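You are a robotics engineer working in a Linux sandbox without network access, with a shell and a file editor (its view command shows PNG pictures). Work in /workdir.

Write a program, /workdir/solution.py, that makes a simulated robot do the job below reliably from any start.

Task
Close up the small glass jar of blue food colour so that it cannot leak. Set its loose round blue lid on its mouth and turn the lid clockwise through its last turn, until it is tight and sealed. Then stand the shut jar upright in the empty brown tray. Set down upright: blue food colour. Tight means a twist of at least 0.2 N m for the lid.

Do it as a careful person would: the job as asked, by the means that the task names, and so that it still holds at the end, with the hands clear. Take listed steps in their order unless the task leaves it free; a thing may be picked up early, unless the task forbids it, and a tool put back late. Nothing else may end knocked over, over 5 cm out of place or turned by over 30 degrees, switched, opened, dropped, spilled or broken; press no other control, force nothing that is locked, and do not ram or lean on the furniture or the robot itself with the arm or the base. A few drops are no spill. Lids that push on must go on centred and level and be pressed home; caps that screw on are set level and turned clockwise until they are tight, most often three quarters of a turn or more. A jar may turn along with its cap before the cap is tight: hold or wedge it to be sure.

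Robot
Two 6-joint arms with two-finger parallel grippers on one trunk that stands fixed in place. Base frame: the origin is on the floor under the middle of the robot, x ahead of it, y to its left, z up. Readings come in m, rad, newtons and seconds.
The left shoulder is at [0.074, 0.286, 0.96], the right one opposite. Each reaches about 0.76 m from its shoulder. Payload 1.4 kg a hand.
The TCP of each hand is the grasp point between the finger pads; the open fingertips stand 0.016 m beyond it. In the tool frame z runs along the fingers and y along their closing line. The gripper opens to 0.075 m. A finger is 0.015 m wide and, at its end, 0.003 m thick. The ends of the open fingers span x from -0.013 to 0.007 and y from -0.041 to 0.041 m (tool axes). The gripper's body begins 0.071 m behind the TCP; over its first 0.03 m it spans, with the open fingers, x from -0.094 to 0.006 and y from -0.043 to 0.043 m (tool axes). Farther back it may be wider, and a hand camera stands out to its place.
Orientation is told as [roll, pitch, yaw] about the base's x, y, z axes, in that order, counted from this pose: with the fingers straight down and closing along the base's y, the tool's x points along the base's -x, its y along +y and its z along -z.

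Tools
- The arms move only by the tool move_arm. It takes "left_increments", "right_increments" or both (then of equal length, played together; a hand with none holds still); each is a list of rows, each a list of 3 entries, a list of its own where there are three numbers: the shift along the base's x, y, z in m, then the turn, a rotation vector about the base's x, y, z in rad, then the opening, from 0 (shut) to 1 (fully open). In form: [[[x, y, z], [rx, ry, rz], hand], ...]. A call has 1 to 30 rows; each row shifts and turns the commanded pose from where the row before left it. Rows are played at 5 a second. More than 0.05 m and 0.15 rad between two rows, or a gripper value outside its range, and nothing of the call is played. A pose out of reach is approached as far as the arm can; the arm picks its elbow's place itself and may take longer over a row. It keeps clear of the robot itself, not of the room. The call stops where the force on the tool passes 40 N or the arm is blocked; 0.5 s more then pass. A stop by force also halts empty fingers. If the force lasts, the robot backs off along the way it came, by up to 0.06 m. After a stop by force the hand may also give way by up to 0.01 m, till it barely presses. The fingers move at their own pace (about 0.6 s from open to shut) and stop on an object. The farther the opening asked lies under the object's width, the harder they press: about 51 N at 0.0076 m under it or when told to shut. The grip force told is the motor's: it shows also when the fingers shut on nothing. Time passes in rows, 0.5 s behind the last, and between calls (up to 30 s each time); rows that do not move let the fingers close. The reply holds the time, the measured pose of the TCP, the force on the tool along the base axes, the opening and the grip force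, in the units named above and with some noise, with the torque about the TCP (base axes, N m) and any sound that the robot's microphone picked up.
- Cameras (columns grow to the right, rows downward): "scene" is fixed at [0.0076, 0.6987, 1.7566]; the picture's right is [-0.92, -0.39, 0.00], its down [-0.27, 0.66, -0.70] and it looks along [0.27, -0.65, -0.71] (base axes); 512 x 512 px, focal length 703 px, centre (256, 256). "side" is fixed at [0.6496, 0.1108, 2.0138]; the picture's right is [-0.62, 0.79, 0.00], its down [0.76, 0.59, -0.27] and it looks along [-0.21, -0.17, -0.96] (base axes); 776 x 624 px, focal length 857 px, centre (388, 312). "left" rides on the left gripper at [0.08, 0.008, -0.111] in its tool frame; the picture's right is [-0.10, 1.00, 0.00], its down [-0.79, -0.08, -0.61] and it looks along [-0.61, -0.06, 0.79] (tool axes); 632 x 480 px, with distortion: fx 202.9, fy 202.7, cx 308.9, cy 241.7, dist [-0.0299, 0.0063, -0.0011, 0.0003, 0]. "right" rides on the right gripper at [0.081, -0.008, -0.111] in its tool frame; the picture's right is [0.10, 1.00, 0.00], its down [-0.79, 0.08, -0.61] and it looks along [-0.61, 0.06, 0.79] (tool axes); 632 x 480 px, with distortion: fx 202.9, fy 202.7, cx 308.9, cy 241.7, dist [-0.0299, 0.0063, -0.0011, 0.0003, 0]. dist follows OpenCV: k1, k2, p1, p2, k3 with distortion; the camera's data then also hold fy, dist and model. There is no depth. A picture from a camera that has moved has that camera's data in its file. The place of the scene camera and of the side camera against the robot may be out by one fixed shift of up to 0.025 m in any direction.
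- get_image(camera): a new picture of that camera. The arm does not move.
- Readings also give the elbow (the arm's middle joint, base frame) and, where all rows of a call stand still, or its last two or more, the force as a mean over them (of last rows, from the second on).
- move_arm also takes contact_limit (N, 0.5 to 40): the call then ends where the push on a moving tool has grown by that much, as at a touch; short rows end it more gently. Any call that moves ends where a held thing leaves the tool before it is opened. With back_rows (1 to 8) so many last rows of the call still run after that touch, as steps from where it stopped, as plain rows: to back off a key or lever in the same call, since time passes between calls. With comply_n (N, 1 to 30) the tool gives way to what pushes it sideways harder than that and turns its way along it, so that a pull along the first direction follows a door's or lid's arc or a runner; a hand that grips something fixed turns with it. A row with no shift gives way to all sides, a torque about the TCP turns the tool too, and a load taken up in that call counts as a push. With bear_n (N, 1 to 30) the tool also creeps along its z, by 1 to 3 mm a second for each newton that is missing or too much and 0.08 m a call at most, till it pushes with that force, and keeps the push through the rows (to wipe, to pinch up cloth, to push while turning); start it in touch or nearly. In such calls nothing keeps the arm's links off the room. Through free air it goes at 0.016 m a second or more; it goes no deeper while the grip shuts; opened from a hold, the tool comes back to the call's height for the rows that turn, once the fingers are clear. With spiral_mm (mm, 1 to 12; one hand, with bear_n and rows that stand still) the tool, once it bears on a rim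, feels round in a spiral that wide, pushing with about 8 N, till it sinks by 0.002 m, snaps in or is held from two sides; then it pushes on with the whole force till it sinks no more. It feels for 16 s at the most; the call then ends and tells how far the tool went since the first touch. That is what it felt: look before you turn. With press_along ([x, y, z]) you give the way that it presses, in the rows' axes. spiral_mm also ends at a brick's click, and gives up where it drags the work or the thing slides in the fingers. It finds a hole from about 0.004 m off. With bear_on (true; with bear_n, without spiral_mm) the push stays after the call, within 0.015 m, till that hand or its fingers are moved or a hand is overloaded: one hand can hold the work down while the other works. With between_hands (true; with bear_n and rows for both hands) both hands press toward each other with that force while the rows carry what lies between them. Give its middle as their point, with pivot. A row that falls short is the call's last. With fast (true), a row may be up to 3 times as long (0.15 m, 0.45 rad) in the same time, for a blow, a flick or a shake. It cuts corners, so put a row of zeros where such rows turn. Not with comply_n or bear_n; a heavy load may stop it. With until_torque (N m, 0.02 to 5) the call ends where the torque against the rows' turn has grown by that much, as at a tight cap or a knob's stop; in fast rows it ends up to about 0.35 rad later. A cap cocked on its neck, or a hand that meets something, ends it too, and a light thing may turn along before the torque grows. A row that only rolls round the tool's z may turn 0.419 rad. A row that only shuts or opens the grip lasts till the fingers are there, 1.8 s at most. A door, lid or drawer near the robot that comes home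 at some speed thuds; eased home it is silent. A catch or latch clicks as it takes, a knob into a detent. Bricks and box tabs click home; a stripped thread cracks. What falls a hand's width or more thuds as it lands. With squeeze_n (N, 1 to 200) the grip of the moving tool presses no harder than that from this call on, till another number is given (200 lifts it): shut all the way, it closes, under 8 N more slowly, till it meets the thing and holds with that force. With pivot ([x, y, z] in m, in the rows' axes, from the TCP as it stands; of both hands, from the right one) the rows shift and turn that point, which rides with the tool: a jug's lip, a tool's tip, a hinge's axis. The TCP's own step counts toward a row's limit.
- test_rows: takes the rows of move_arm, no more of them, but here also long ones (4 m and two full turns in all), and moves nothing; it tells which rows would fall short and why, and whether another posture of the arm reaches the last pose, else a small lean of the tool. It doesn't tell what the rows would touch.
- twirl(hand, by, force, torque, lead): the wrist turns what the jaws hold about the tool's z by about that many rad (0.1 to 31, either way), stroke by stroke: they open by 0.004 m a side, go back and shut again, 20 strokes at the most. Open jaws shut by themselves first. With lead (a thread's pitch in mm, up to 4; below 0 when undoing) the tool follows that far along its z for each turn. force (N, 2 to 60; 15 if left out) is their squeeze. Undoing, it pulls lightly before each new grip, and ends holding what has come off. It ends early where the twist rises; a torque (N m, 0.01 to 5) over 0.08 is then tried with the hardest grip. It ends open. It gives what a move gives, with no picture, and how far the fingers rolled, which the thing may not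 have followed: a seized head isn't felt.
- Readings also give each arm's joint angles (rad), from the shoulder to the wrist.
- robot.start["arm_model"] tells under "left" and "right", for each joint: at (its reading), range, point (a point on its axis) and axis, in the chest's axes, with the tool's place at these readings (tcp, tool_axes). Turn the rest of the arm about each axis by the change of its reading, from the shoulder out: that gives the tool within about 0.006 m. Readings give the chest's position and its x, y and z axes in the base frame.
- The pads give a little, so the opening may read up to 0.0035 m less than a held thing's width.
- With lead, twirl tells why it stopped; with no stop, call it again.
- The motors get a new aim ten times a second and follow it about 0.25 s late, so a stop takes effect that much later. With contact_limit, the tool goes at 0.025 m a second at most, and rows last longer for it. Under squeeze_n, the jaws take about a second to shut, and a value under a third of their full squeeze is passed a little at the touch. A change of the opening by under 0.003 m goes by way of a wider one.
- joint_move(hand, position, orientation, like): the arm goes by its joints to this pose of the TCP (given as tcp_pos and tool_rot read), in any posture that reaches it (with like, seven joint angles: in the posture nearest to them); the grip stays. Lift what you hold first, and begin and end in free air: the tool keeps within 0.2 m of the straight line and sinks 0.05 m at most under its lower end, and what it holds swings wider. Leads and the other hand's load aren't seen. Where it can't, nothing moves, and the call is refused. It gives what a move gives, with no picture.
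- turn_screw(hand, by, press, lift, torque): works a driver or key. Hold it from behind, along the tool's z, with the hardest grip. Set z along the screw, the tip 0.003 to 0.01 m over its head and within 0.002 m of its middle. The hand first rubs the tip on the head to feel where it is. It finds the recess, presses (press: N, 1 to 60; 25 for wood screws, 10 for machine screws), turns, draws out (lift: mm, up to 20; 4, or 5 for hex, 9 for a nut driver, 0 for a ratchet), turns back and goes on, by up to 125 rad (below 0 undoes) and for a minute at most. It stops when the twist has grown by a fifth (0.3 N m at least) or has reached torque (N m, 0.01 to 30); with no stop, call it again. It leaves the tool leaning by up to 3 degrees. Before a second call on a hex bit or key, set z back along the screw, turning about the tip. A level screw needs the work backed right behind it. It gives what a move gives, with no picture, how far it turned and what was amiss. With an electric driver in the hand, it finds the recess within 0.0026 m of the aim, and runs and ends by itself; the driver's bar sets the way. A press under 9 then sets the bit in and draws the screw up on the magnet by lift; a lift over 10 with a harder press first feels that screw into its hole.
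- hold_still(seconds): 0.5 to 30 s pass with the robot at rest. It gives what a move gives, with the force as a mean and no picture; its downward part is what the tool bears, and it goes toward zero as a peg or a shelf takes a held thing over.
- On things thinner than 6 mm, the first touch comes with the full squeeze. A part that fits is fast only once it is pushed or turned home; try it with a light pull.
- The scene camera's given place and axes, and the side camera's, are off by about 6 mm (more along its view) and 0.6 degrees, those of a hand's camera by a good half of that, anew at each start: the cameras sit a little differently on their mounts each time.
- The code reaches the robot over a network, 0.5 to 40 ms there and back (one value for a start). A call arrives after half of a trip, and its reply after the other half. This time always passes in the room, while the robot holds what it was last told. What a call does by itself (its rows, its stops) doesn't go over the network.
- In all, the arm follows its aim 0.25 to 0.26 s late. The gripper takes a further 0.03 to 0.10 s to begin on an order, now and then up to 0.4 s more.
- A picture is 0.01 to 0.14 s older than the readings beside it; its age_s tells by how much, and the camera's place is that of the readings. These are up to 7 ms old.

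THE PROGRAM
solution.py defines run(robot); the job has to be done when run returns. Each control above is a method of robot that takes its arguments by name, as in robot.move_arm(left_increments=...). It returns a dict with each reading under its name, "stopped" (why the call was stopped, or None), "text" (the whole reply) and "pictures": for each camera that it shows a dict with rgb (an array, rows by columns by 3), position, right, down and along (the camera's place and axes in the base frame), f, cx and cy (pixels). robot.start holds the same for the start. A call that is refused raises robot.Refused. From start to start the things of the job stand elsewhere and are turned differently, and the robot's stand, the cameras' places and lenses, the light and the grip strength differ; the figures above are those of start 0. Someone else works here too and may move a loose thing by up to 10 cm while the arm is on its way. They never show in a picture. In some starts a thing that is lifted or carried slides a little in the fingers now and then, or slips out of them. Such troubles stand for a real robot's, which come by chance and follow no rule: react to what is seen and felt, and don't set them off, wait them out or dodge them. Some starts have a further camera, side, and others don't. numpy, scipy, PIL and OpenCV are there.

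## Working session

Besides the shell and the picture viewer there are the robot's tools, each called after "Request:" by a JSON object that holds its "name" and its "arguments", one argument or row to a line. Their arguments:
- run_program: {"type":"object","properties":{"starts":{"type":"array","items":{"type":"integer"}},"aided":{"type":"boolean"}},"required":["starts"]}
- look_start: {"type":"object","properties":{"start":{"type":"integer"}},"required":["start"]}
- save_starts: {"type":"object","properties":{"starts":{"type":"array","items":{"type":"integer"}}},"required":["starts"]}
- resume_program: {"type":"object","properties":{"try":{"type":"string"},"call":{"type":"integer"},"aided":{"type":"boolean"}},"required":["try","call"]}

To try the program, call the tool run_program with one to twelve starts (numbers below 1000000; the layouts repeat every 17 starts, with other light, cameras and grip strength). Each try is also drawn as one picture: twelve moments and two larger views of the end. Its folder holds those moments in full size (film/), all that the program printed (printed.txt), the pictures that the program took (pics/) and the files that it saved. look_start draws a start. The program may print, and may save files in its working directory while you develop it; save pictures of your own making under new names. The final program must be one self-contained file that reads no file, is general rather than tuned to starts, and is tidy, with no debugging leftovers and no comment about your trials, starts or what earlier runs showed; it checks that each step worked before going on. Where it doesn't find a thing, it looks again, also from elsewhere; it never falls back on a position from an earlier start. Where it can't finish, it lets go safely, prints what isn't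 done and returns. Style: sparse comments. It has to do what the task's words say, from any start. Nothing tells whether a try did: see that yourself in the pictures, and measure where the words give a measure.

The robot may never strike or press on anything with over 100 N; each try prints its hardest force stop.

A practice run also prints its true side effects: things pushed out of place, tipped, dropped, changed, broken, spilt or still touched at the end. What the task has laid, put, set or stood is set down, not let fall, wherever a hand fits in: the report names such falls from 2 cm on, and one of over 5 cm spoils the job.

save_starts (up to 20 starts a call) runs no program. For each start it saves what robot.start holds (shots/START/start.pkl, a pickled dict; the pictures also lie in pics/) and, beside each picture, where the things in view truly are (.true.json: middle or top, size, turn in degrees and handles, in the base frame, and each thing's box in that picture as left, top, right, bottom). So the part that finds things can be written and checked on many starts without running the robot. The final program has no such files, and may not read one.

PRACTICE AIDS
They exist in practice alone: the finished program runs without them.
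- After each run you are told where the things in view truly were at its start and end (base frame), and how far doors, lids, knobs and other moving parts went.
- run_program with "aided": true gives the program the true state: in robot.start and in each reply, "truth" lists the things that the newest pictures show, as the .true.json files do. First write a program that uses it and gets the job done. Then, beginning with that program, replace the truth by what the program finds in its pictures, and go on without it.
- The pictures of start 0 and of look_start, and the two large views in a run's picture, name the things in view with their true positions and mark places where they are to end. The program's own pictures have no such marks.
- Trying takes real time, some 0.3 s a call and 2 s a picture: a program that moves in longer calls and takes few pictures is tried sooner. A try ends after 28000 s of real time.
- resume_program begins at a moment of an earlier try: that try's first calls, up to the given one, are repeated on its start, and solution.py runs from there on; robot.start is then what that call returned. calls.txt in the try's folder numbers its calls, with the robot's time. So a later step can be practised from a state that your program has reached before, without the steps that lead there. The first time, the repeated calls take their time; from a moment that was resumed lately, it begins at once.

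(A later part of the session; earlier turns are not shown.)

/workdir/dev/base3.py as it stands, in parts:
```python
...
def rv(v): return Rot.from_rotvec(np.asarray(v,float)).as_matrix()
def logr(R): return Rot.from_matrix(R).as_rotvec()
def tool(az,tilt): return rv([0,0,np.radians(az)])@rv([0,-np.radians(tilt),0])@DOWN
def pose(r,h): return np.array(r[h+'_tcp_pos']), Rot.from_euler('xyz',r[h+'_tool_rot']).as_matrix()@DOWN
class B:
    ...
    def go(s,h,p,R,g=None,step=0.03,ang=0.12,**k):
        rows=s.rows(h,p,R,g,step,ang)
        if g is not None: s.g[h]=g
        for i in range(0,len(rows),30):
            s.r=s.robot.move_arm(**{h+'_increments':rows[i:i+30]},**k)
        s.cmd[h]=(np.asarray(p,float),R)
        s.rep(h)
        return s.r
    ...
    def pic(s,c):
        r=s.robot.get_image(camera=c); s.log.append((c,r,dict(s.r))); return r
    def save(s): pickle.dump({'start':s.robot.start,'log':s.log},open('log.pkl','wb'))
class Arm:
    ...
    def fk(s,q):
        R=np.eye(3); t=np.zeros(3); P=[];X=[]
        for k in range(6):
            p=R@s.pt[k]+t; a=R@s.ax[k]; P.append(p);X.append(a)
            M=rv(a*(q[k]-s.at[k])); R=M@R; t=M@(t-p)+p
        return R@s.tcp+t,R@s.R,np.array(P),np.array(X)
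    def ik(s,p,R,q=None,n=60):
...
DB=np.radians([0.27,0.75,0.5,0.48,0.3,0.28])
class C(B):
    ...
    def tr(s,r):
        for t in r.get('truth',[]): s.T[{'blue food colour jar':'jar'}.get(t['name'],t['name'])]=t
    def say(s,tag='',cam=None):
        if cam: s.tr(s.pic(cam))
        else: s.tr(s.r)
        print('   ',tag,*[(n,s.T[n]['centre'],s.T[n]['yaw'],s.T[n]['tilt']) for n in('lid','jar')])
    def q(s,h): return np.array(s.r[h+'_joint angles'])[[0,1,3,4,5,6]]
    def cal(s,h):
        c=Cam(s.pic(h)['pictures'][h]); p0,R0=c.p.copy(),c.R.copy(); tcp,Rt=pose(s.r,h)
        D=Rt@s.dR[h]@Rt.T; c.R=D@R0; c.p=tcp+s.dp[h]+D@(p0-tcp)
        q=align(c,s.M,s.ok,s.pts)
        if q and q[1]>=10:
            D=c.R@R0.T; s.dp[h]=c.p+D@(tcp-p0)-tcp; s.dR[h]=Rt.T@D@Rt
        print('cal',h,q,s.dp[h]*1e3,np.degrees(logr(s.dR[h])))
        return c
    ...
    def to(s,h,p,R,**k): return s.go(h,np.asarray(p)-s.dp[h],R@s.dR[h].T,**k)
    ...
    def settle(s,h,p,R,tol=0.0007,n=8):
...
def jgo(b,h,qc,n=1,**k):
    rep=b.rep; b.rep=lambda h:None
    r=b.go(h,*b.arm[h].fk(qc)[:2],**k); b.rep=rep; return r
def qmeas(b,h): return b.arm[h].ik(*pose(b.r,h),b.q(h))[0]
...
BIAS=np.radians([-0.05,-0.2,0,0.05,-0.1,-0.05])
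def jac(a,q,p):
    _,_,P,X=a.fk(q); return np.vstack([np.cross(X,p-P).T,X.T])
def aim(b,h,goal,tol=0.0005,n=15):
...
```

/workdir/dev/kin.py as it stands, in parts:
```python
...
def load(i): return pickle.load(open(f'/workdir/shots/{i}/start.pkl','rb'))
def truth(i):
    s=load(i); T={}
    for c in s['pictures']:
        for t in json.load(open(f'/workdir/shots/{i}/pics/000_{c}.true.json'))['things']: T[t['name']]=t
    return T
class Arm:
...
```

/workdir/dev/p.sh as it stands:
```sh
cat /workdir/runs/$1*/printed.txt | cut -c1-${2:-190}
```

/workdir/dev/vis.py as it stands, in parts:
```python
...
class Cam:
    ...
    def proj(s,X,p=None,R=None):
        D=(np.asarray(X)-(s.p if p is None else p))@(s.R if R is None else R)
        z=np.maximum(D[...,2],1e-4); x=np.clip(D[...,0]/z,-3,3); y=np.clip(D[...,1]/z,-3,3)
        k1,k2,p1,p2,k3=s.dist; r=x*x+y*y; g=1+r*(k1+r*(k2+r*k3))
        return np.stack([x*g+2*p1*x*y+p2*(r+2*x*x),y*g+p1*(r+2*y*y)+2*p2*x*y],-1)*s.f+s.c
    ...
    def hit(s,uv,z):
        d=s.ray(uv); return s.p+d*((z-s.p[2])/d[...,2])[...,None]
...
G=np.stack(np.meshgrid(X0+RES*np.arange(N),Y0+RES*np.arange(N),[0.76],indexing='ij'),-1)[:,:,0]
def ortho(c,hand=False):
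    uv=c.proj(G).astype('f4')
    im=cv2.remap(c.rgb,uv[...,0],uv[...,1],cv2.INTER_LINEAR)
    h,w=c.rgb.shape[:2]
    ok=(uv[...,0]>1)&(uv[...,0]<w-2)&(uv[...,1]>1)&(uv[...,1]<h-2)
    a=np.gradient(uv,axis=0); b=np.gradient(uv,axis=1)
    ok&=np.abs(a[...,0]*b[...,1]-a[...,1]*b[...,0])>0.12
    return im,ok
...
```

```bash
cd /workdir; dev/p.sh 007 | grep -v '^t' | awk '/aim/{s=s $2":"$3$4$5" ";next}{if(s)print s; s=""; print}' | sed "s/('lid', //; s/('jar', //" | cut -c1-260 | head -70
```

```text
     [0.552, -0.141, 0.769], -45.0, 0) [0.448, -0.031, 0.81], 155.0, 0)
cal right (32, 29, 0.32) [-3.2   2.77  3.84] [ 2.86 -0.17 -2.63]
cal right (23, 22, 0.41) [-3.08  2.02  2.77] [ 2.82 -0.   -2.65]
settle right 6 [-0.08  0.02  1.77]
    grip [0.553, -0.146, 0.769], -45.0, 0) [0.448, -0.031, 0.81], 155.0, 0)
    lift [0.548, -0.146, 0.878], -45.0, 2) [0.448, -0.031, 0.81], 155.0, 0)
cal right (24, 22, 0.37) [-2.09 -0.81  2.27] [ 2.65 -0.81 -2.66]
settle right 2 [-0.39  0.59  0.17]
    over [0.445, -0.031, 0.875], -45.0, 1) [0.448, -0.031, 0.81], 155.0, 0)
[[ 4.2  5.2  6.   6.1  5.8  5.7  5.9  5.1]
 [ 2.   1.3  0.  -0.1  0.4  0.5 -0.3  0.5]
 [ 7.3  7.8  7.6  8.   7.8  7.   7.6  7.4]]
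settle right 2 [ 1.6  -0.14 -0.76]
0:[0.38-1.02] 1:[-0.670.8] 2:[-0.310.43]dz 3:[-0.45-0.45]dz 4:[2.110.44]dz 5:[0.24-0.19] 
probe 0 0 [-1.3   0.86  0.44] [-7.1, -5.5, -1.3]     [0.448, -0.031, 0.87], -44.0, 1) [0.448, -0.031, 0.81], 155.0, 0)
probe 0 0 [-0.6  -0.34  0.04] [-1.7, -0.9, 1.3]     [0.447, -0.031, 0.869], -44.0, 1) [0.448, -0.031, 0.81], 155.0, 0)
probe 0 0 [-0.3  -0.64 -1.76] [-5.1, -2.6, 0.9]     [0.447, -0.031, 0.868], -44.0, 1) [0.448, -0.031, 0.81], 155.0, 0)
probe 0 0 [-1.4  -0.34 -6.66] [-0.1, 0.1, 0.9]     [0.447, -0.032, 0.863], -44.0, 2) [0.448, -0.031, 0.81], 155.0, 0)
settle right 1 [1.4  0.56 1.04]
0:[0.33-0.33] 
probe 1 0 [0.8  0.06 2.44] [-1.4, -1.0, 1.1]     [0.449, -0.03, 0.872], -44.0, 1) [0.448, -0.031, 0.81], 155.0, 0)
probe 1 0 [ 0.   -0.74 -2.26] [-2.9, -0.7, -0.1]     [0.448, -0.031, 0.867], -44.0, 2) [0.448, -0.031, 0.81], 155.0, 0)
probe 1 0 [-0.9   0.06 -4.26] [-5.2, -4.0, 0.0]     [0.447, -0.031, 0.865], -44.0, 2) [0.448, -0.031, 0.81], 155.0, 0)
probe 1 0 [-0.4  -0.44 -5.76] [-1.7, -1.1, 1.7]     [0.448, -0.031, 0.864], -44.0, 2) [0.448, -0.031, 0.81], 155.0, 0)
settle right 2 [-1.2   0.86 -0.56]
0:[-1.521.39]dz 1:[-0.98-0.01]dz 2:[1.180.09]dz 3:[0.04-0.27] 
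probe -1 0 [-0.7  -0.14  2.64] [-3.7, -2.7, 0.1]     [0.448, -0.031, 0.872], -45.0, 1) [0.448, -0.031, 0.81], 155.0, 0)
probe -1 0 [-0.7   0.06 -0.76] [-0.4, 0.1, 1.8]     [0.448, -0.032, 0.869], -45.0, 1) [0.448, -0.031, 0.81], 155.0, 0)
probe -1 0 [-1.1  -0.34 -2.56] [-1.1, -1.3, 1.5]     [0.448, -0.032, 0.867], -45.0, 1) [0.448, -0.031, 0.81], 155.0, 0)
probe -1 0 [-1.4  -0.14 -5.46] [-2.2, -1.6, 0.8]     [0.447, -0.032, 0.864], -45.0, 1) [0.448, -0.031, 0.81], 155.0, 0)
settle right 3 [-0.1  -0.34 -1.26]
0:[-1.15-0.22]dz 1:[0.74-0.5 2:[0.62-0.39] 3:[-0.83-0.02]dz 4:[0.011.07]dz 5:[0.020.57]dz 6:[0.250.18]dz 
probe 0 1 [0.4  1.96 2.14] [-0.1, -0.2, 1.1]     [0.449, -0.029, 0.872], -45.0, 1) [0.448, -0.031, 0.81], 155.0, 0)
probe 0 1 [-0.1   1.86 -0.26] [-5.6, -3.4, 1.0]     [0.448, -0.029, 0.869], -45.0, 1) [0.448, -0.031, 0.81], 155.0, 0)
probe 0 1 [-0.1   1.76 -0.36] [-1.9, -2.1, 2.0]     [0.449, -0.029, 0.869], -45.0, 1) [0.448, -0.031, 0.81], 155.0, 0)
probe 0 1 [ 0.2   1.76 -0.56] [-5.0, -3.2, 2.4]     [0.449, -0.029, 0.869], -45.0, 1) [0.449, -0.031, 0.81], 155.0, 0)
settle right 2 [-0.4   0.26  0.04]
0:[-1.280.44]dz 1:[0.26-0.42] 
probe 0 -1 [0.7  0.56 2.34] [-5.7, -3.4, 0.1]     [0.449, -0.031, 0.872], -44.0, 1) [0.448, -0.031, 0.81], 155.0, 0)
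probe 0 -1 [-0.1  -0.14 -0.96] [-6.3, -5.4, 0.1]     [0.448, -0.031, 0.869], -44.0, 1) [0.448, -0.031, 0.81], 155.0, 0)
probe 0 -1 [-0.8  -1.04 -5.56] [-4.3, -3.1, 0.3]     [0.447, -0.032, 0.864], -44.0, 2) [0.448, -0.031, 0.81], 155.0, 0)
probe 0 -1 [-0.1  -0.94 -5.76] [2.2, 2.7, 2.4]     [0.448, -0.032, 0.864], -44.0, 2) [0.448, -0.031, 0.81], 155.0, 0)
settle right 2 [ 0.1   0.26 -0.46]
0:[-0.750.16]dz 1:[-0.480.51]dz 2:[-0.310.04]dz 
probe 2 0 [2.1  1.26 4.34] [-1.7, -1.4, 1.4]     [0.45, -0.03, 0.874], -44.0, 1) [0.448, -0.031, 0.81], 155.0, 0)
probe 2 0 [ 1.1   1.06 -0.66] [-5.7, -2.8, 1.3]     [0.449, -0.03, 0.869], -44.0, 1) [0.448, -0.031, 0.81], 155.0, 0)
probe 2 0 [ 1.4   0.76 -0.56] [-2.6, -2.2, 2.6]     [0.449, -0.03, 0.869], -44.0, 1) [0.448, -0.031, 0.81], 155.0, 0)
probe 2 0 [ 1.5   0.86 -0.76] [-3.6, -2.4, 1.9]     [0.449, -0.03, 0.869], -44.0, 1) [0.448, -0.031, 0.81], 155.0, 0)
settle right 3 [-0.3   0.06 -1.86]
0:[-0.990.22]dz 1:[0.54-0. 2:[0.46-0.45] 3:[-0.68-0.67]dz 4:[-0.430.74]dz 5:[-0.34-1.04]dz 6:[1.560.81]dz 7:[-0.260.27]dz 
probe -2 0 [-3.    1.06  0.34] [2.9, 2.2, 0.5]     [0.446, -0.03, 0.87], -44.0, 1) [0.448, -0.031, 0.81], 155.0, 0)
probe -2 0 [-1.9   0.56 -0.16] [-6.3, -4.9, 0.2]     [0.446, -0.03, 0.869], -44.0, 1) [0.448, -0.031, 0.81], 155.0, 0)
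probe -2 0 [-2.1   1.06  0.04] [-0.2, -0.3, 2.8]     [0.446, -0.03, 0.869], -44.0, 1) [0.448, -0.031, 0.81], 155.0, 0)
probe -2 0 [-1.9   1.16 -0.36] [0.0, 0.3, 2.4]     [0.447, -0.03, 0.869], -44.0, 1) [0.449, -0.031, 0.81], 155.0, 0)
settle right 2 [-0.7  -0.94  0.54]
0:[-2.34-0.37]dz 1:[0.55-0.37] 2:[0.49-0.09] 
probe 0 2 [0.6  2.86 3.54] [-3.1, -1.6, 1.6]     [0.449, -0.028, 0.873], -44.0, 1) [0.448, -0.031, 0.81], 155.0, 0)
probe 0 2 [-0.4   3.26 -0.16] [1.7, 0.7, 0.8]     [0.448, -0.028, 0.869], -44.0, 1) [0.448, -0.031, 0.81], 155.0, 0)
probe 0 2 [ 0.1   2.86 -0.56] [-1.6, -1.6, 1.3]     [0.449, -0.028, 0.869], -44.0, 1) [0.448, -0.031, 0.81], 155.0, 0)
probe 0 2 [ 0.3   2.66 -0.66] [-3.0, -1.6, 3.3]     [0.449, -0.028, 0.869], -44.0, 1) [0.449, -0.031, 0.81], 155.0, 0)
settle right 2 [-0.5  -1.04  0.34]
0:[-2.19-0.57]dz 1:[-0.560.74]dz 2:[-0.15-0.49]dz 3:[-1.120.08]dz 4:[-1.24-0.08]dz 5:[1.481.07]dz 6:[0.43-0.05] 
probe 0 -2 [ 0.5  -1.14  3.84] [-0.7, 0.5, 1.2]     [0.449, -0.032, 0.873], -44.0, 1) [0.448, -0.031, 0.81], 155.0, 0)
probe 0 -2 [-0.1  -1.34  0.64] [-0.5, -0.7, 1.3]     [0.448, -0.033, 0.87], -44.0, 1) [0.448, -0.031, 0.81], 155.0, 0)
probe 0 -2 [ 0.   -1.54 -0.46] [-0.9, -0.5, 2.1]     [0.448, -0.033, 0.869], -44.0, 1) [0.448, -0.031, 0.81], 155.0, 0)
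probe 0 -2 [ 0.8  -0.64 -0.46] [-2.4, -1.6, 2.5]     [0.449, -0.032, 0.869], -44.0, 1) [0.449, -0.031, 0.81], 155.0, 1)
```

```bash
cd /workdir; cat >> dev/base3.py <<'E'
KP=np.array([80,80,80,10,10,10.])
def path(b,h,poses,g=None,**k):
    rows=[]
    for p,R in poses:
        rows+=b.rows(h,p,R,g,0.045,0.14); b.cmd[h]=(p,R)
    if g is not None: b.g[h]=g
    for i in range(0,len(rows),30): b.r=b.robot.move_arm(**{h+'_increments':rows[i:i+30]},**k)
def loaded(b,h,p,R,F,at=None,T=(0,0,0)):
    a=b.arm[h]; q,e=a.ik(p,R,b.q(h))
    return a.fk(q+BIAS+jac(a,q,p if at is None else at).T@np.r_[F,T]/KP)[:2]
def seat(b,h,az,tilt):
    lid=np.array(b.T['lid']['centre']); jar=np.array(b.T['jar']['centre'])
    R=tool(az[0],tilt)
    b.to(h,lid+[-0.03,0,0.15],R); b.cal(h)
    b.to(h,lid+[0,0,0.04],R); b.cal(h)
    b.settle(h,lid+[0,0,0.008],R,tol=0.002)
    b.go(h,*b.cmd[h],g=0.0,squeeze_n=40); b.say('grip')
    b.to(h,lid+[0,0,0.14],R); b.say('lift')
    top=np.r_[jar[:2],0.869]; R=tool(az[1],tilt)
    b.to(h,top+[0,0,0.03],R); b.cal(h); b.settle(h,top+[0,0,0.016],R,tol=0.002); b.say('over')
    offs=[]
    for k in range(8):
        jgo(b,h,qmeas(b,h)+BIAS+np.random.randn(6)*DB*[1,0,1,1,1,0]); b.tr(b.r); offs.append(pose(b.r,h)[0]-b.T['lid']['centre'])
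    off=np.mean(offs,0); print('off',off*1e3)
    for t in range(6):
        b.tr(b.r); top=np.r_[b.T['jar']['centre'][:2],0.869]; goal=top+off
        b.settle(h,goal+b.dp[h]+[0,0,0.006],R,tol=0.002,n=4)
        d=aim(b,h,goal)
        qc=qmeas(b,h)+BIAS; qc[1]+=d+0.7*DB[1]
        for k in range(5):
            jgo(b,h,qc); e=(pose(b.r,h)[0]-off-top)*1e3; print('probe',e,b.r[h+'_ft_force'],end=''); b.say()
            qc[1]+=np.radians(0.35)
            if e[2]<-4: return off
        b.go(h,top+off+[0,0,0.018],R@b.dR[h].T)
E
sed -i "s/^        print('   aim'.*$//" dev/base3.py
cat dev/base3.py > solution.py; cat >> solution.py <<'E'
def run(robot):
    b=C(robot); h='right'; b.say(); tilt=28
    off=seat(b,h,(18,85),tilt)
    p0,R0=pose(b.r,h); c=p0-off
    for F in (3,8,15):
        path(b,h,[loaded(b,h,p0,R0,[0,0,-F],c)]); print('F',F,(pose(b.r,h)[0]-p0)*1e3,b.r[h+'_ft_force'],b.r[h+'_ft_torque'],end=''); b.say()
    F=15
    for s in range(7):
        for a in range(0,100,25):
            ps=[]
            for x in (a+8,a+17,a+25):
                M=rv([0,0,-np.radians(x)]); ps.append(loaded(b,h,c+M@(p0-c),M@R0,[0,0,-F],c))
            path(b,h,ps); p,R=pose(b.r,h)
            print('turn',s,a+25,(p-c-M@(p0-c))*1e3,np.degrees(logr(R@(M@R0).T)),b.r[h+'_ft_force'],b.r[h+'_ft_torque'],end=''); b.say()
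        b.pic(h)
        path(b,h,[loaded(b,h,c+M@(p0-c),M@R0,[0,0,0],c)]); path(b,h,[b.cmd[h]],g=0.9)
        b.say('open')
        dz=b.T['lid']['centre'][2]-c[2]; c=c+[0,0,dz]; p0=p0+[0,0,dz]
        ps=[]
        for x in range(92,-1,-8):
            M=rv([0,0,-np.radians(x)]); ps.append((c+M@(p0-c),M@R0))
        path(b,h,ps); b.settle(h,p0+b.dp[h],R0@b.dR[h],tol=0.0015,n=5)
        path(b,h,[b.cmd[h]],g=0.0); b.say('shut')
        path(b,h,[loaded(b,h,p0,R0,[0,0,-F],c)])
    b.save()
E
```

```text
(no output)
```

Request:
{"name": "run_program", "arguments": {
  "starts": [9],
  "aided": true
}}

```text
start 9: the program ran to its end; ended at 160 s after 135 calls; force stops 1, the hardest at 40 N; side effects: colour blue tipped; picture: runs/008_start9/film.png
truly, at the start (base frame, m): blue food colour jar middle [0.448, -0.031, 0.81], turned 155.0 degrees; rack tray top [0.2, 0.227, 0.763], turned 40.0 degrees; spare tray middle [0.2, 0.227, 0.768], turned 40.0 degrees; lid middle [0.552, -0.141, 0.769], turned -45.0 degrees; leaf jelly middle [0.394, 0.414, 0.773]; leaf jelly middle [0.359, 0.43, 0.773]; tall cup middle [0.563, 0.293, 0.783], turned 156.0 degrees; leaf jelly middle [0.43, 0.408, 0.773]; leaf jelly middle [0.463, 0.393, 0.773]; leaf jelly middle [0.497, 0.384, 0.773]; hair tie middle [0.599, 0.111, 0.762]; leaf jelly middle [0.404, 0.456, 0.773]; dessert fork middle [0.228, 0.465, 0.767], turned -43.0 degrees; leaf jelly middle [0.439, 0.451, 0.773]; leaf jelly middle [0.475, 0.433, 0.773]; leaf jelly middle [0.375, 0.478, 0.773]
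truly, at the end (base frame, m): blue food colour jar middle [0.375, -0.088, 0.781], turned -77.0 degrees; rack tray top [0.2, 0.227, 0.763], turned 40.0 degrees; lid middle [0.332, -0.098, 0.781], turned -77.0 degrees; hair tie crimp middle [0.583, 0.095, 0.762], turned -45.0 degrees; hair tie middle [0.599, 0.111, 0.762]; hair tie crimp middle [0.648, 0.057, 0.762], turned -45.0 degrees; hair tie middle [0.665, 0.073, 0.762]; spare tray middle [0.2, 0.227, 0.768], turned 40.0 degrees; tall cup middle [0.563, 0.293, 0.783], turned 156.0 degrees; leaf jelly middle [0.394, 0.414, 0.773]; leaf jelly middle [0.359, 0.43, 0.773]; leaf jelly middle [0.43, 0.408, 0.773]; leaf jelly middle [0.463, 0.393, 0.773]; leaf jelly middle [0.497, 0.384, 0.773]; daisy jelly middle [0.645, 0.314, 0.772]; leaf jelly middle [0.404, 0.456, 0.773]
 [0.439, -0.042, 0.811], -46.0, 3)
turn 4 75 [-21.13 -16.05 -38.06] [-3.73  6.18  4.72] [3.4, 2.5, -1.9] [0.07, -0.06, 0.06]     ('lid', [0.337, -0.1, 0.782], -65.0, 90) ('jar', [0.378, -0.081, 0.782], -65.0, 90)
turn 4 100 [-17.04 -12.35 -29.66] [-4.76  4.16  5.58] [-0.4, -1.6, -1.6] [0.08, 0.02, 0.13]     ('lid', [0.338, -0.101, 0.782], -65.0, 90) ('jar', [0.378, -0.083, 0.782], -65.0, 90)
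    open ('lid', [0.338, -0.101, 0.782], -65.0, 90) ('jar', [0.378, -0.083, 0.782], -65.0, 90)
settle right 4 [-10.1   -9.4   -6.36]
    shut ('lid', [0.338, -0.101, 0.782], -65.0, 90) ('jar', [0.378, -0.083, 0.782], -65.0, 90)
turn 5 25 [-10.86  -9.5  -13.06] [2.79 7.58 4.17] [1.4, -0.8, 5.2] [0.01, 0.03, 0.08]     ('lid', [0.338, -0.101, 0.782], -65.0, 90) ('jar', [0.378, -0.083, 0.782], -65.0, 90)
turn 5 50 [-13.43  -8.63 -14.06] [1.68 5.03 4.79] [4.1, 1.8, 4.4] [0.0, 0.0, 0.1]     ('lid', [0.338, -0.101, 0.782], -65.0, 90) ('jar', [0.378, -0.083, 0.782], -65.0, 90)
turn 5 75 [-14.33  -6.85 -15.36] [-0.46  2.83  5.5 ] [0.3, 0.9, 3.3] [0.06, 0.03, 0.07]     ('lid', [0.338, -0.101, 0.782], -65.0, 90) ('jar', [0.378, -0.083, 0.782], -65.0, 90)
turn 5 100 [-16.04  -7.45 -16.66] [-2.78  2.39  5.73] [-4.3, -4.2, 3.8] [0.09, -0.01, 0.13]     ('lid', [0.338, -0.101, 0.782], -65.0, 90) ('jar', [0.378, -0.083, 0.782], -65.0, 90)
    open ('lid', [0.338, -0.101, 0.782], -65.0, 90) ('jar', [0.378, -0.083, 0.782], -65.0, 90)
settle right 4 [ 0.8  -4.7  -2.36]
    shut ('lid', [0.332, -0.098, 0.781], -77.0, 90) ('jar', [0.375, -0.088, 0.781], -77.0, 90)
turn 6 25 [ -9.46  -9.   -12.66] [-0.51  4.05  4.91] [4.5, 1.2, -1.1] [0.04, -0.02, 0.03]     ('lid', [0.332, -0.098, 0.781], -77.0, 90) ('jar', [0.375, -0.088, 0.781], -77.0, 90)
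turn 6 50 [-13.73 -11.33 -14.06] [-3.25  3.34  5.17] [5.3, 3.5, 0.0] [0.0, 0.0, 0.04]     ('lid', [0.332, -0.098, 0.781], -77.0, 90) ('jar', [0.375, -0.088, 0.781], -77.0, 90)
turn 6 75 [-21.43 -15.55 -15.66] [-6.61  3.92  5.99] [-4.8, -6.0, 2.0] [0.14, -0.06, 0.07]     ('lid', [0.332, -0.098, 0.781], -77.0, 90) ('jar', [0.375, -0.088, 0.781], -77.0, 90)
turn 6 100 [-17.94 -10.65 -12.06] [-8.45  4.25  6.66] [-2.4, -2.6, -0.5] [0.06, 0.02, 0.06]     ('lid', [0.332, -0.098, 0.781], -77.0, 90) ('jar', [0.375, -0.088, 0.781], -77.0, 90)
    open ('lid', [0.332, -0.098, 0.781], -77.0, 90) ('jar', [0.375, -0.088, 0.781], -77.0, 90)
settle right 4 [-6.9  -3.   -5.36]
    shut ('lid', [0.332, -0.098, 0.781], -77.0, 90) ('jar', [0.375, -0.088, 0.781], -77.0, 90)
```

```bash
cd /workdir; dev/p.sh 008 300| grep -v '^t[0-9]' | sed "s/('lid', //; s/('jar', //; s/  */ /g" | cut -c1-200 | head -45
```

```text
 [0.552, -0.141, 0.769], -45.0, 0) [0.448, -0.031, 0.81], 155.0, 0)
cal right (31, 30, 0.37) [-2.85 2.49 3.74] [ 2.86 -0.2 -2.63]
cal right (22, 22, 0.38) [-2.91 2.11 3.16] [ 2.99 -0.07 -2.73]
settle right 7 [-0.11 0.21 2.46]
 grip [0.554, -0.146, 0.769], -46.0, 0) [0.448, -0.031, 0.81], 155.0, 0)
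 lift [0.546, -0.148, 0.886], -46.0, 2) [0.448, -0.031, 0.81], 155.0, 0)
cal right (28, 28, 0.28) [ 2.93 -0.63 1.68] [ 2.08 2.36 -2.4 ]
settle right 5 [-0.87 1.07 -0.72]
 over [0.446, -0.037, 0.873], 22.0, 1) [0.448, -0.031, 0.81], 155.0, 0)
off [-1.15 6.29 9.96]
settle right 2 [-0.15 -0.49 -1.36]
probe [0.25 0.21 2.94] [-5.3, -2.0, -0.8] [0.448, -0.03, 0.872], 22.0, 1) [0.448, -0.031, 0.81], 155.0, 0)
probe [ 0.35 -0.49 -1.36] [-8.2, -4.1, -1.2] [0.447, -0.031, 0.868], 22.0, 1) [0.448, -0.031, 0.81], 155.0, 0)
probe [ 0.35 -0.49 -2.96] [-9.3, -3.3, -0.1] [0.447, -0.031, 0.866], 22.0, 2) [0.448, -0.031, 0.81], 155.0, 0)
probe [-0.05 0.01 -5.46] [-8.3, -3.9, 0.4] [0.447, -0.031, 0.864], 22.0, 2) [0.448, -0.031, 0.81], 155.0, 0)
F 3 [-0.7 -1.4 -1.6] [-0.6, 0.0, 2.0] [0.01, 0.03, -0.08] [0.447, -0.032, 0.863], 22.0, 2) [0.448, -0.031, 0.81], 155.0, 1)
F 8 [-1.7 -2.6 -7.2] [-1.7, -0.9, 5.2] [-0.03, -0.15, 0.05] [0.446, -0.033, 0.858], 22.0, 2) [0.445, -0.034, 0.81], 155.0, 2)
F 15 [-1.1 -4.4 -8.4] [3.0, 1.5, 12.9] [-0.07, -0.19, -0.02] [0.446, -0.033, 0.858], 22.0, 2) [0.445, -0.034, 0.81], 155.0, 2)
turn 0 25 [-3.26 -4.8 -9.6 ] [-1.63 0.96 0.42] [3.4, 0.4, 13.1] [-0.15, -0.1, 0.15] [0.445, -0.035, 0.857], -3.0, 1) [0.444, -0.035, 0.81], 154.0, 1)
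turn 0 50 [ -4.23 -6.33 -10.7 ] [-1.65 1.33 0.51] [3.3, 1.7, 12.7] [-0.24, 0.1, 0.13] [0.443, -0.035, 0.857], -28.0, 1) [0.443, -0.035, 0.81], 153.0, 0)
turn 0 75 [ -5.43 -6.75 -11.7 ] [-1.53 1.77 0.54] [1.9, 0.9, 10.7] [-0.12, 0.11, 0.09] [0.443, -0.035, 0.857], -53.0, 1) [0.443, -0.035, 0.81], 153.0, 1)
turn 0 100 [ -7.24 -7.45 -12.6 ] [-1.42 2.44 0.39] [-2.5, -4.7, 10.5] [0.04, 0.02, 0.1] [0.442, -0.035, 0.857], -78.0, 1) [0.442, -0.035, 0.81], 152.0, 1)
 open [0.443, -0.035, 0.856], -78.0, 0) [0.443, -0.035, 0.81], 152.0, 0)
settle right 1 [-0.2 -0.1 0.04]
 shut [0.446, -0.034, 0.857], -78.0, 2) [0.445, -0.034, 0.81], 152.0, 2)
turn 1 25 [-1.46 -2.3 -3.76] [-0.75 0.31 0.79] [2.9, 1.9, 13.2] [-0.27, 0.0, 0.1] [0.444, -0.036, 0.856], -103.0, 1) [0.444, -0.035, 0.81], 151.0, 1)
turn 1 50 [-1.03 -3.53 -4.76] [-0.98 0.54 0.47] [4.7, 2.5, 13.0] [-0.27, 0.1, 0.14] [0.443, -0.035, 0.856], -128.0, 0) [0.443, -0.035, 0.81], 151.0, 0)
turn 1 75 [-0.73 -5.55 -5.56] [-1.1 0.39 0.49] [3.1, 0.5, 12.8] [-0.12, 0.12, 0.11] [0.443, -0.035, 0.856], -153.0, 1) [0.443, -0.035, 0.81], 150.0, 1)
turn 1 100 [-2.44 -8.05 -6.66] [-1.41 1.3 0.29] [-1.3, -3.2, 11.8] [0.02, 0.13, 0.11] [0.442, -0.035, 0.855], -178.0, 1) [0.443, -0.035, 0.81], 150.0, 1)
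 open [0.444, -0.035, 0.855], -178.0, 0) [0.444, -0.035, 0.81], 150.0, 0)
settle right 4 [-0.6 0.2 -0.26]
 shut [0.446, -0.035, 0.856], -178.0, 2) [0.445, -0.035, 0.81], 150.0, 2)
turn 2 25 [-1.86 -3.2 -4.56] [-0.97 0.51 0.76] [1.6, 1.3, 13.2] [-0.27, 0.01, 0.13] [0.444, -0.037, 0.855], 157.0, 1) [0.444, -0.036, 0.81], 150.0, 1)
turn 2 50 [-1.03 -4.03 -5.56] [-1.17 0.55 0.9 ] [3.8, 1.2, 12.8] [-0.28, 0.14, 0.07] [0.443, -0.036, 0.855], 132.0, 1) [0.444, -0.035, 0.81], 149.0, 1)
turn 2 75 [-0.13 -9.95 -6.66] [-1.8 0.36 0.21] [0.3, -3.1, 10.4] [-0.01, 0.08, 0.14] [0.444, -0.04, 0.855], 106.0, 1) [0.445, -0.04, 0.81], 126.0, 0)
turn 2 100 [ -4.74 -14.05 -7.06] [-2.54 1.71 0.24] [-1.0, -3.0, 11.7] [0.1, 0.09, 0.07] [0.439, -0.042, 0.855], 82.0, 1) [0.44, -0.043, 0.81], 101.0, 1)
 open [0.44, -0.039, 0.855], 81.0, 0) [0.44, -0.039, 0.81], 101.0, 0)
settle right 2 [ 0.8 -0.2 -0.76]
 shut [0.446, -0.041, 0.856], 81.0, 4) [0.443, -0.04, 0.811], 101.0, 4)
turn 3 25 [ 3.34 -1.6 -5.76] [-0.53 -0.72 0.88] [3.7, 2.1, 12.5] [-0.26, -0.06, 0.14] [0.446, -0.039, 0.855], 57.0, 3) [0.445, -0.037, 0.811], 76.0, 3)
turn 3 50 [ 6.77 -4.63 -6.26] [-1.38 -1.07 0.23] [5.3, 1.4, 12.0] [-0.28, 0.05, 0.15] [0.448, -0.039, 0.855], 31.0, 3) [0.449, -0.037, 0.811], 50.0, 3)
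turn 3 75 [ 7.47 -12.35 -6.96] [-2.42 -0.93 -0.28] [0.4, -3.9, 11.5] [-0.1, -0.01, 0.11] [0.447, -0.043, 0.856], 5.0, 4) [0.45, -0.041, 0.811], 25.0, 4)
turn 3 100 [ 3.76 -18.65 -6.86] [-3.6 -0.11 -0.45] [-0.7, -5.5, 11.1] [-0.11, 0.06, 0.12] [0.444, -0.045, 0.856], -20.0, 6) [0.448, -0.045, 0.811], 0.0, 6)
 open [0.45, -0.039, 0.855], -20.0, 0) [0.45, -0.039, 0.81], 0.0, 0)
settle right 1 [-0.3 -0.1 -0.16]
```

```bash
cd /workdir; cat dev/base3.py > solution.py; cat >> solution.py <<'E'
import re
def run(robot):
    b=B(robot); b.rep=lambda h:None
    J=np.array([0.53,-0.03,0.90])
    b.go('right',[0.38,-0.28,1.05],tool(30,35),g=0.62)
    def seq(h,ps):
        rows=[];frm=b.cmd[h]
        for p,R,g in ps:
            rows+=b.rows(h,p,R,g,0.05,0.2,frm); frm=(p,R)
        return rows
    for laz,lt,lh in [(-45,60,.055),(-65,60,.055),(-85,60,.055),(-45,68,.058),(-65,68,.058),(-45,78,.05),(-65,78,.05),(-45,88,.045)]:
        L=J+[0,0,lh]; RL=tool(laz,lt); b.go('left',L,RL,g=0.57)
        print('left',laz,lt,lh,(pose(b.r,'left')[0]-L)*1e3,b.r['stopped'])
        for rt in [30,40,50]:
            out=[]
            for raz in [-10,10,30,50,70]:
                P=J+[0,0,0.098]; RR=tool(raz,rt); away=np.array([np.cos(np.radians(laz)),np.sin(np.radians(laz)),0])*0.05+[-0.06,-0.03,0]
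                r=robot.test_rows(right_increments=seq('right',[(P+away,RR,0.62),(P+away/2,RR,0.62),(P,RR,0.62)]))
                t=r['text']
                m=re.findall(r'short by ([\d.]+) m',t); rows=re.findall(r'short: row ([\d, ]+)\(',t)
                out.append('ok' if not m else ('J' if 'joint' in t else 'C')+','.join(m)+'/%d'%len(rows[0].split(',')))
            print('  ',rt,*out)
E
```

```text
(no output)
```

Request:
{"name": "run_program", "arguments": {
  "starts": [9],
  "aided": true
}}

```text
start 9: the program ran to its end; ended at 19 s after 129 calls; force stops 0; side effects: none; picture: runs/009_start9/film.png
truly, at the start (base frame, m): blue food colour jar middle [0.448, -0.031, 0.81], turned 155.0 degrees; rack tray top [0.2, 0.227, 0.763], turned 40.0 degrees; spare tray middle [0.2, 0.227, 0.768], turned 40.0 degrees; lid middle [0.552, -0.141, 0.769], turned -45.0 degrees; leaf jelly middle [0.394, 0.414, 0.773]; leaf jelly middle [0.359, 0.43, 0.773]; tall cup middle [0.563, 0.293, 0.783], turned 156.0 degrees; leaf jelly middle [0.43, 0.408, 0.773]; leaf jelly middle [0.463, 0.393, 0.773]; leaf jelly middle [0.497, 0.384, 0.773]; hair tie middle [0.599, 0.111, 0.762]; leaf jelly middle [0.404, 0.456, 0.773]; dessert fork middle [0.228, 0.465, 0.767], turned -43.0 degrees; leaf jelly middle [0.439, 0.451, 0.773]; leaf jelly middle [0.475, 0.433, 0.773]; leaf jelly middle [0.375, 0.478, 0.773]
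truly, at the end (base frame, m): blue food colour jar middle [0.448, -0.031, 0.81], turned 155.0 degrees; rack tray top [0.2, 0.227, 0.763], turned 40.0 degrees; lid middle [0.552, -0.141, 0.769], turned -45.0 degrees; hair tie middle [0.599, 0.111, 0.762]; hair tie middle [0.665, 0.073, 0.762]; tall cup middle [0.563, 0.293, 0.783], turned 156.0 degrees; shell jelly middle [0.741, 0.273, 0.794]; order box lid middle [0.711, 0.323, 0.87], turned -17.0 degrees; daisy jelly middle [0.645, 0.314, 0.772]; box lid middle [0.705, 0.325, 0.858], turned -19.0 degrees; flower jelly middle [0.742, 0.276, 0.772]; rose jelly middle [0.699, 0.318, 0.793]; cup lid middle [0.582, 0.352, 0.785], turned 156.0 degrees; stock box middle [0.705, 0.325, 0.808], turned -19.0 degrees; heart jelly middle [0.7, 0.317, 0.772]
left -45 60 0.055 [-4.3  0.7 -1.6] None
   30 C0.024/1 C0.005/1 ok C0.005/1 J0.029/1
   40 C0.009/1 ok ok ok ok
   50 C0.032/1 ok ok ok ok
left -65 60 0.055 [-1.5 -0.2  2.7] None
   30 C0.022/1 C0.004/1 ok C0.004/1 C0.026/1
   40 ok ok ok ok ok
   50 ok ok ok ok ok
left -85 60 0.055 [-0.5  0.   3.7] None
   30 C0.022/1 C0.004/1 ok C0.005/1 C0.024/1
   40 ok ok ok ok ok
   50 ok ok ok ok ok
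left -45 68 0.058 [ 1.8  1.3 -5.8] None
   30 C0.024/1 C0.005/1 ok C0.005/1 J0.029/1
   40 ok ok ok ok ok
   50 C0.009/1 ok ok ok ok
left -65 68 0.058 [-1.6  0.9  2.4] None
   30 C0.022/1 C0.004/1 ok C0.004/1 C0.026/1
   40 ok ok ok ok ok
   50 ok ok ok ok ok
left -45 78 0.05 [ 2.   1.3 -4.3] None
   30 C0.024/1 C0.005/1 ok C0.005/1 J0.029/1
   40 ok ok ok ok ok
   50 ok ok ok ok ok
left -65 78 0.05 [-1.4  0.1  3.3] None
   30 C0.022/1 C0.004/1 ok C0.004/1 C0.026/1
   40 ok ok ok ok ok
   50 ok ok ok ok ok
left -45 88 0.045 [1.4 1.2 6.5] None
   30 C0.024/1 C0.005/1 ok C0.005/1 J0.029/1
   40 ok ok ok ok ok
   50 ok ok ok ok ok
```

```bash
cd /workdir/dev; cat > clear.py <<'E'
from kin import *
from scipy.spatial import cKDTree
def hand(gap):
    P=[]
    for z in np.arange(-0.078,0.017,0.005):
        x0=np.interp(z,[-0.078,-0.066,-0.04,0.0,0.016],[-0.094,-0.094,-0.05,-0.016,-0.01])
        t=np.interp(z,[-0.078,-0.058,0.016],[0.022,0.027,0.003])
        for x in np.linspace(x0,0.007,int((0.007-x0)/0.006)+2):
            tt=t*np.interp(x,[-0.094,-0.04,0.007],[0.5,0.6,1]) if z>-0.066 else t*0.8
            for y in (0,tt/2,tt):
                for s in(1,-1): P.append([x,s*(gap/2+y),z,0])
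    for x in np.linspace(-0.088,0.006,14):
        for y in np.linspace(-0.045,0.045,13):
            for z in(-0.075,-0.092): P.append([x,y,z,0])
    for z in np.arange(-0.11,-0.2,-0.015): P.append([-0.044,0,z,0.03])
    P.append([-0.082,0,-0.11,0.017]); P.append([0.085,0,-0.117,0.018])
    for x in np.arange(0,0.08,0.01): P.append([x,0,-0.128,0.007])
    return np.array(P)
def body(a,p,R,gap):
    q,e=a.ik(p,R); 
    if e>1e-3: return None
    _,_,J,X=a.fk(q); H=hand(gap); H[:,:3]=H[:,:3]@R.T+p
    ex=[[*J[3],0.045],[*J[4],0.035],[*(J[4]+0.02*(J[4]-(J[5]-0.036*R[:,2]))/0.04),0.035]]+[[*(J[2]+(J[3]-J[2])*t),0.036] for t in np.linspace(0,1,10)]
    return np.vstack([H,ex])
def dist(A,B):
    from scipy.spatial.distance import cdist
    return (cdist(A[:,:3],B[:,:3])-A[:,3:]-B[:,3]).min()
if __name__=='__main__':
    s=load(0); L=Arm(s,'left'); Rr=Arm(s,'right')
    J=np.array([0.54,-0.03,0.76])
    Rb={(rt,raz):body(Rr,J+[0,0,0.1],tool(np.radians(raz),np.radians(rt)),0.052) for rt in(30,40,48) for raz in range(-20,101,20)}
    for lt,lh,back in [(55,0.05,0.0),(60,0.055,0),(60,0.055,0.008),(68,0.06,0),(68,0.06,0.008),(78,0.05,0),(88,0.045,0)]:
        for laz in(-35,-60,-85):
            R=tool(np.radians(laz),np.radians(lt)); A=body(L,J+[0,0,lh]-back*np.r_[R[:2,2],0],R,0.043)
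            if A is None: print(lt,laz,'no');continue
            print(lt,lh,back,laz,'cam low %3.0f'%((A[:,2]-A[:,3]-0.76).min()*1e3),*['| %d:'%rt+' '.join('  .' if Rb[rt,z] is None else '%3.0f'%(dist(A,Rb[rt,z])*1e3) for z in range(-20,101,20)) for rt in(30,40,48)])
E
python3 clear.py
```

```text
55 0.05 0.0 -35 cam low  29 | 30:-17 -15 -28 -15 -13 -13   . | 40:-37 -27 -25 -13 -14 -14  -5 | 48:-44 -27 -25 -16 -13  -6   0
55 0.05 0.0 -60 cam low  29 | 30:-18 -25 -15 -14 -13 -14   . | 40:-26 -24 -13 -15 -12  -3   0 | 48:-25 -22 -14 -14  -2   1   0
55 0.05 0.0 -85 cam low  29 | 30:-22 -14 -14 -15 -15  -1   . | 40:-20 -14 -15  -9  -1   0   0 | 48:-18 -15 -12   1   0   0   1
60 0.055 0 -35 cam low  22 | 30:-12 -16 -20  -9  -8  -8   . | 40:-26 -21 -20  -9  -4  -6   0 | 48:-39 -27 -19  -9  -3   0   0
60 0.055 0 -60 cam low  22 | 30:-13 -19  -8  -8 -11 -11   . | 40:-24 -17  -9  -5  -6   1   0 | 48:-27 -15  -7  -2   1   1   1
60 0.055 0 -85 cam low  22 | 30:-16  -8  -9 -12  -8   0   . | 40:-14  -8  -5  -4   1   0   1 | 48:-12  -4  -2   1   0   0   1
60 0.055 0.008 -35 cam low  22 | 30:-11 -12 -13  -3  -2  -3   . | 40:-21 -17 -15  -3   1   0   1 | 48:-36 -26 -13  -3   1   1   0
60 0.055 0.008 -60 cam low  22 | 30:-14 -13  -2  -2  -4  -6   . | 40:-18 -12  -2   0   0   1   0 | 48:-23 -10  -1   0   1   1   1
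60 0.055 0.008 -85 cam low  22 | 30:-10  -1  -2  -7  -3   0   . | 40: -8  -1   1   1   0   0   0 | 48: -6   1   1   1   0   1   1
68 0.06 0 -35 cam low   7 | 30:-14  -9  -7   1   1   0   . | 40: -5 -10 -12   1   0   1   1 | 48:-21 -20 -11   1   1   1   1
68 0.06 0 -60 cam low   7 | 30:-13  -7   1   0   0   1   . | 40:-15  -9   0   1   1   1   0 | 48:-18  -7   0   1   1   0   1
68 0.06 0 -85 cam low   7 | 30: -5   1   1   1   1   1   . | 40: -5   0   1   1   0   1   1 | 48: -3   1   1   1   1   1   0
68 0.06 0.008 -35 cam low   7 | 30:-13  -4  -0   1   0   1   . | 40: -5  -8  -4   1   1   1   1 | 48:-17 -13  -5   0   1   1   1
68 0.06 0.008 -60 cam low   7 | 30: -6   0   1   1   0   0   . | 40: -9  -2   0   1   1   1   0 | 48:-11  -1   1   1   0   1   1
68 0.06 0.008 -85 cam low   7 | 30:  1   1   1   1   1   1   . | 40:  1   1   1   1   1   1   1 | 48:  0   1   0   1   0   1   1
78 0.05 0 -35 cam low -27 | 30:-14   1   1   1   1   1   . | 40:-10   1   1   1   1   0   1 | 48: -9  -9   0   1   1   1   1
78 0.05 0 -60 cam low -27 | 30:  1   1   1   1   1   1   . | 40:  1   1   1   2   2   2   1 | 48: -3   1   1   1   1   1   1
78 0.05 0 -85 cam low -27 | 30:  1   1   1   2   1   1   . | 40:  1   1   1   1   1   1   3 | 48:  1   1   2   1   1   1   4
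88 0.045 0 -35 cam low -54 | 30: -4   7   5   7   8   6   . | 40: -7   2   4   2   7   6   4 | 48: -5   2   2   1   6   6   4
88 0.045 0 -60 cam low -54 | 30:  6   5   6   9   6   5   . | 40:  5   5   3   7   6   5  10 | 48:  2   3   2   6   6   4   9
88 0.045 0 -85 cam low -54 | 30:  6   7   8   4   6  10   . | 40:  3   4   8   5   6  11  15 | 48:  1   2   7   6   6  11  14
```

```bash
cd /workdir/dev; cat > edge.py <<'E'
from vis import *
out={}
for i in range(17):
    s=load(i); T=truth(i); c=Cam(s['pictures']['side'])
    hsv=cv2.cvtColor(c.rgb,cv2.COLOR_RGB2HSV); m=((hsv[...,0]>98)&(hsv[...,0]<125)&(hsv[...,1]>90)).astype('u1')
    n,l,st,ce=cv2.connectedComponentsWithStats(m)
    lid=np.array(T['lid']['centre']) if 'lid' in T else {5:[0.693,-0.071,0.769],10:[0.658,-0.177,0.769],14:[0.658,-0.177,0.769]}[i]
    uv=c.proj(lid); k=min((k for k in range(1,n) if st[k,4]>200),key=lambda k:np.linalg.norm(ce[k]-uv))
    d=c.hit(ce[k],lid[2])-lid; c.p-=d
    im,ok=ortho(c); hsv=cv2.cvtColor(im,cv2.COLOR_RGB2HSV); g=ok&(hsv[...,0]>25)&(hsv[...,0]<65)&(hsv[...,1]>100)&(hsv[...,2]>70)
    P=G[g]; u=(P[:,0]+P[:,1])/2**.5; w=(P[:,0]-P[:,1])/2**.5
    ul=(lid[0]+lid[1])/2**.5; wl=(lid[0]-lid[1])/2**.5
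    ue=np.percentile(u[abs(w-wl)<0.1],0.2)
    j=T['blue food colour jar']['centre']
    print(i,'shift',(d*1e3).round(),'edge u %.3f'%ue,'lid-edge %.3f'%(ul-ue),'jar-edge %.3f'%((j[0]+j[1])/2**.5-ue),'jar-lid w %.3f'%((j[0]-j[1])/2**.5-wl))
E
python3 edge.py
```

```text
0 shift [ 16. -17.   0.] edge u 0.178 lid-edge 0.112 jar-edge 0.066 jar-lid w -0.063
1 shift [-3.  8.  0.] edge u 0.277 lid-edge 0.112 jar-edge 0.102 jar-lid w -0.211
2 shift [-7. 13.  0.] edge u 0.279 lid-edge 0.112 jar-edge 0.103 jar-lid w -0.090
3 shift [8. 4. 0.] edge u 0.178 lid-edge 0.112 jar-edge 0.172 jar-lid w -0.021
4 shift [  6. -17.   0.] edge u 0.177 lid-edge 0.113 jar-edge 0.097 jar-lid w -0.083
5 shift [-21. -32.   0.] edge u 0.327 lid-edge 0.113 jar-edge 0.146 jar-lid w -0.218
6 shift [-14.  -1.  -0.] edge u 0.228 lid-edge 0.112 jar-edge 0.094 jar-lid w -0.160
7 shift [ -3. -14.   0.] edge u 0.178 lid-edge 0.112 jar-edge 0.209 jar-lid w 0.015
8 shift [  2. -12.   0.] edge u 0.228 lid-edge 0.112 jar-edge 0.182 jar-lid w -0.099
9 shift [ 18. -10.   0.] edge u 0.180 lid-edge 0.111 jar-edge 0.115 jar-lid w -0.151
10 shift [-13.  70.  -0.] edge u 0.228 lid-edge 0.112 jar-edge 0.103 jar-lid w -0.185
11 shift [12. 23.  0.] edge u 0.228 lid-edge 0.112 jar-edge 0.124 jar-lid w -0.160
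12 shift [22.  2.  0.] edge u 0.178 lid-edge 0.112 jar-edge 0.021 jar-lid w -0.013
13 shift [  3. -16.   0.] edge u 0.178 lid-edge 0.112 jar-edge 0.227 jar-lid w -0.175
14 shift [-17.   3.   0.] edge u 0.229 lid-edge 0.111 jar-edge 0.198 jar-lid w 0.046
15 shift [-5. -6.  0.] edge u 0.279 lid-edge 0.111 jar-edge 0.246 jar-lid w -0.008
16 shift [-12. -13.   0.] edge u 0.177 lid-edge 0.113 jar-edge 0.028 jar-lid w -0.138
```

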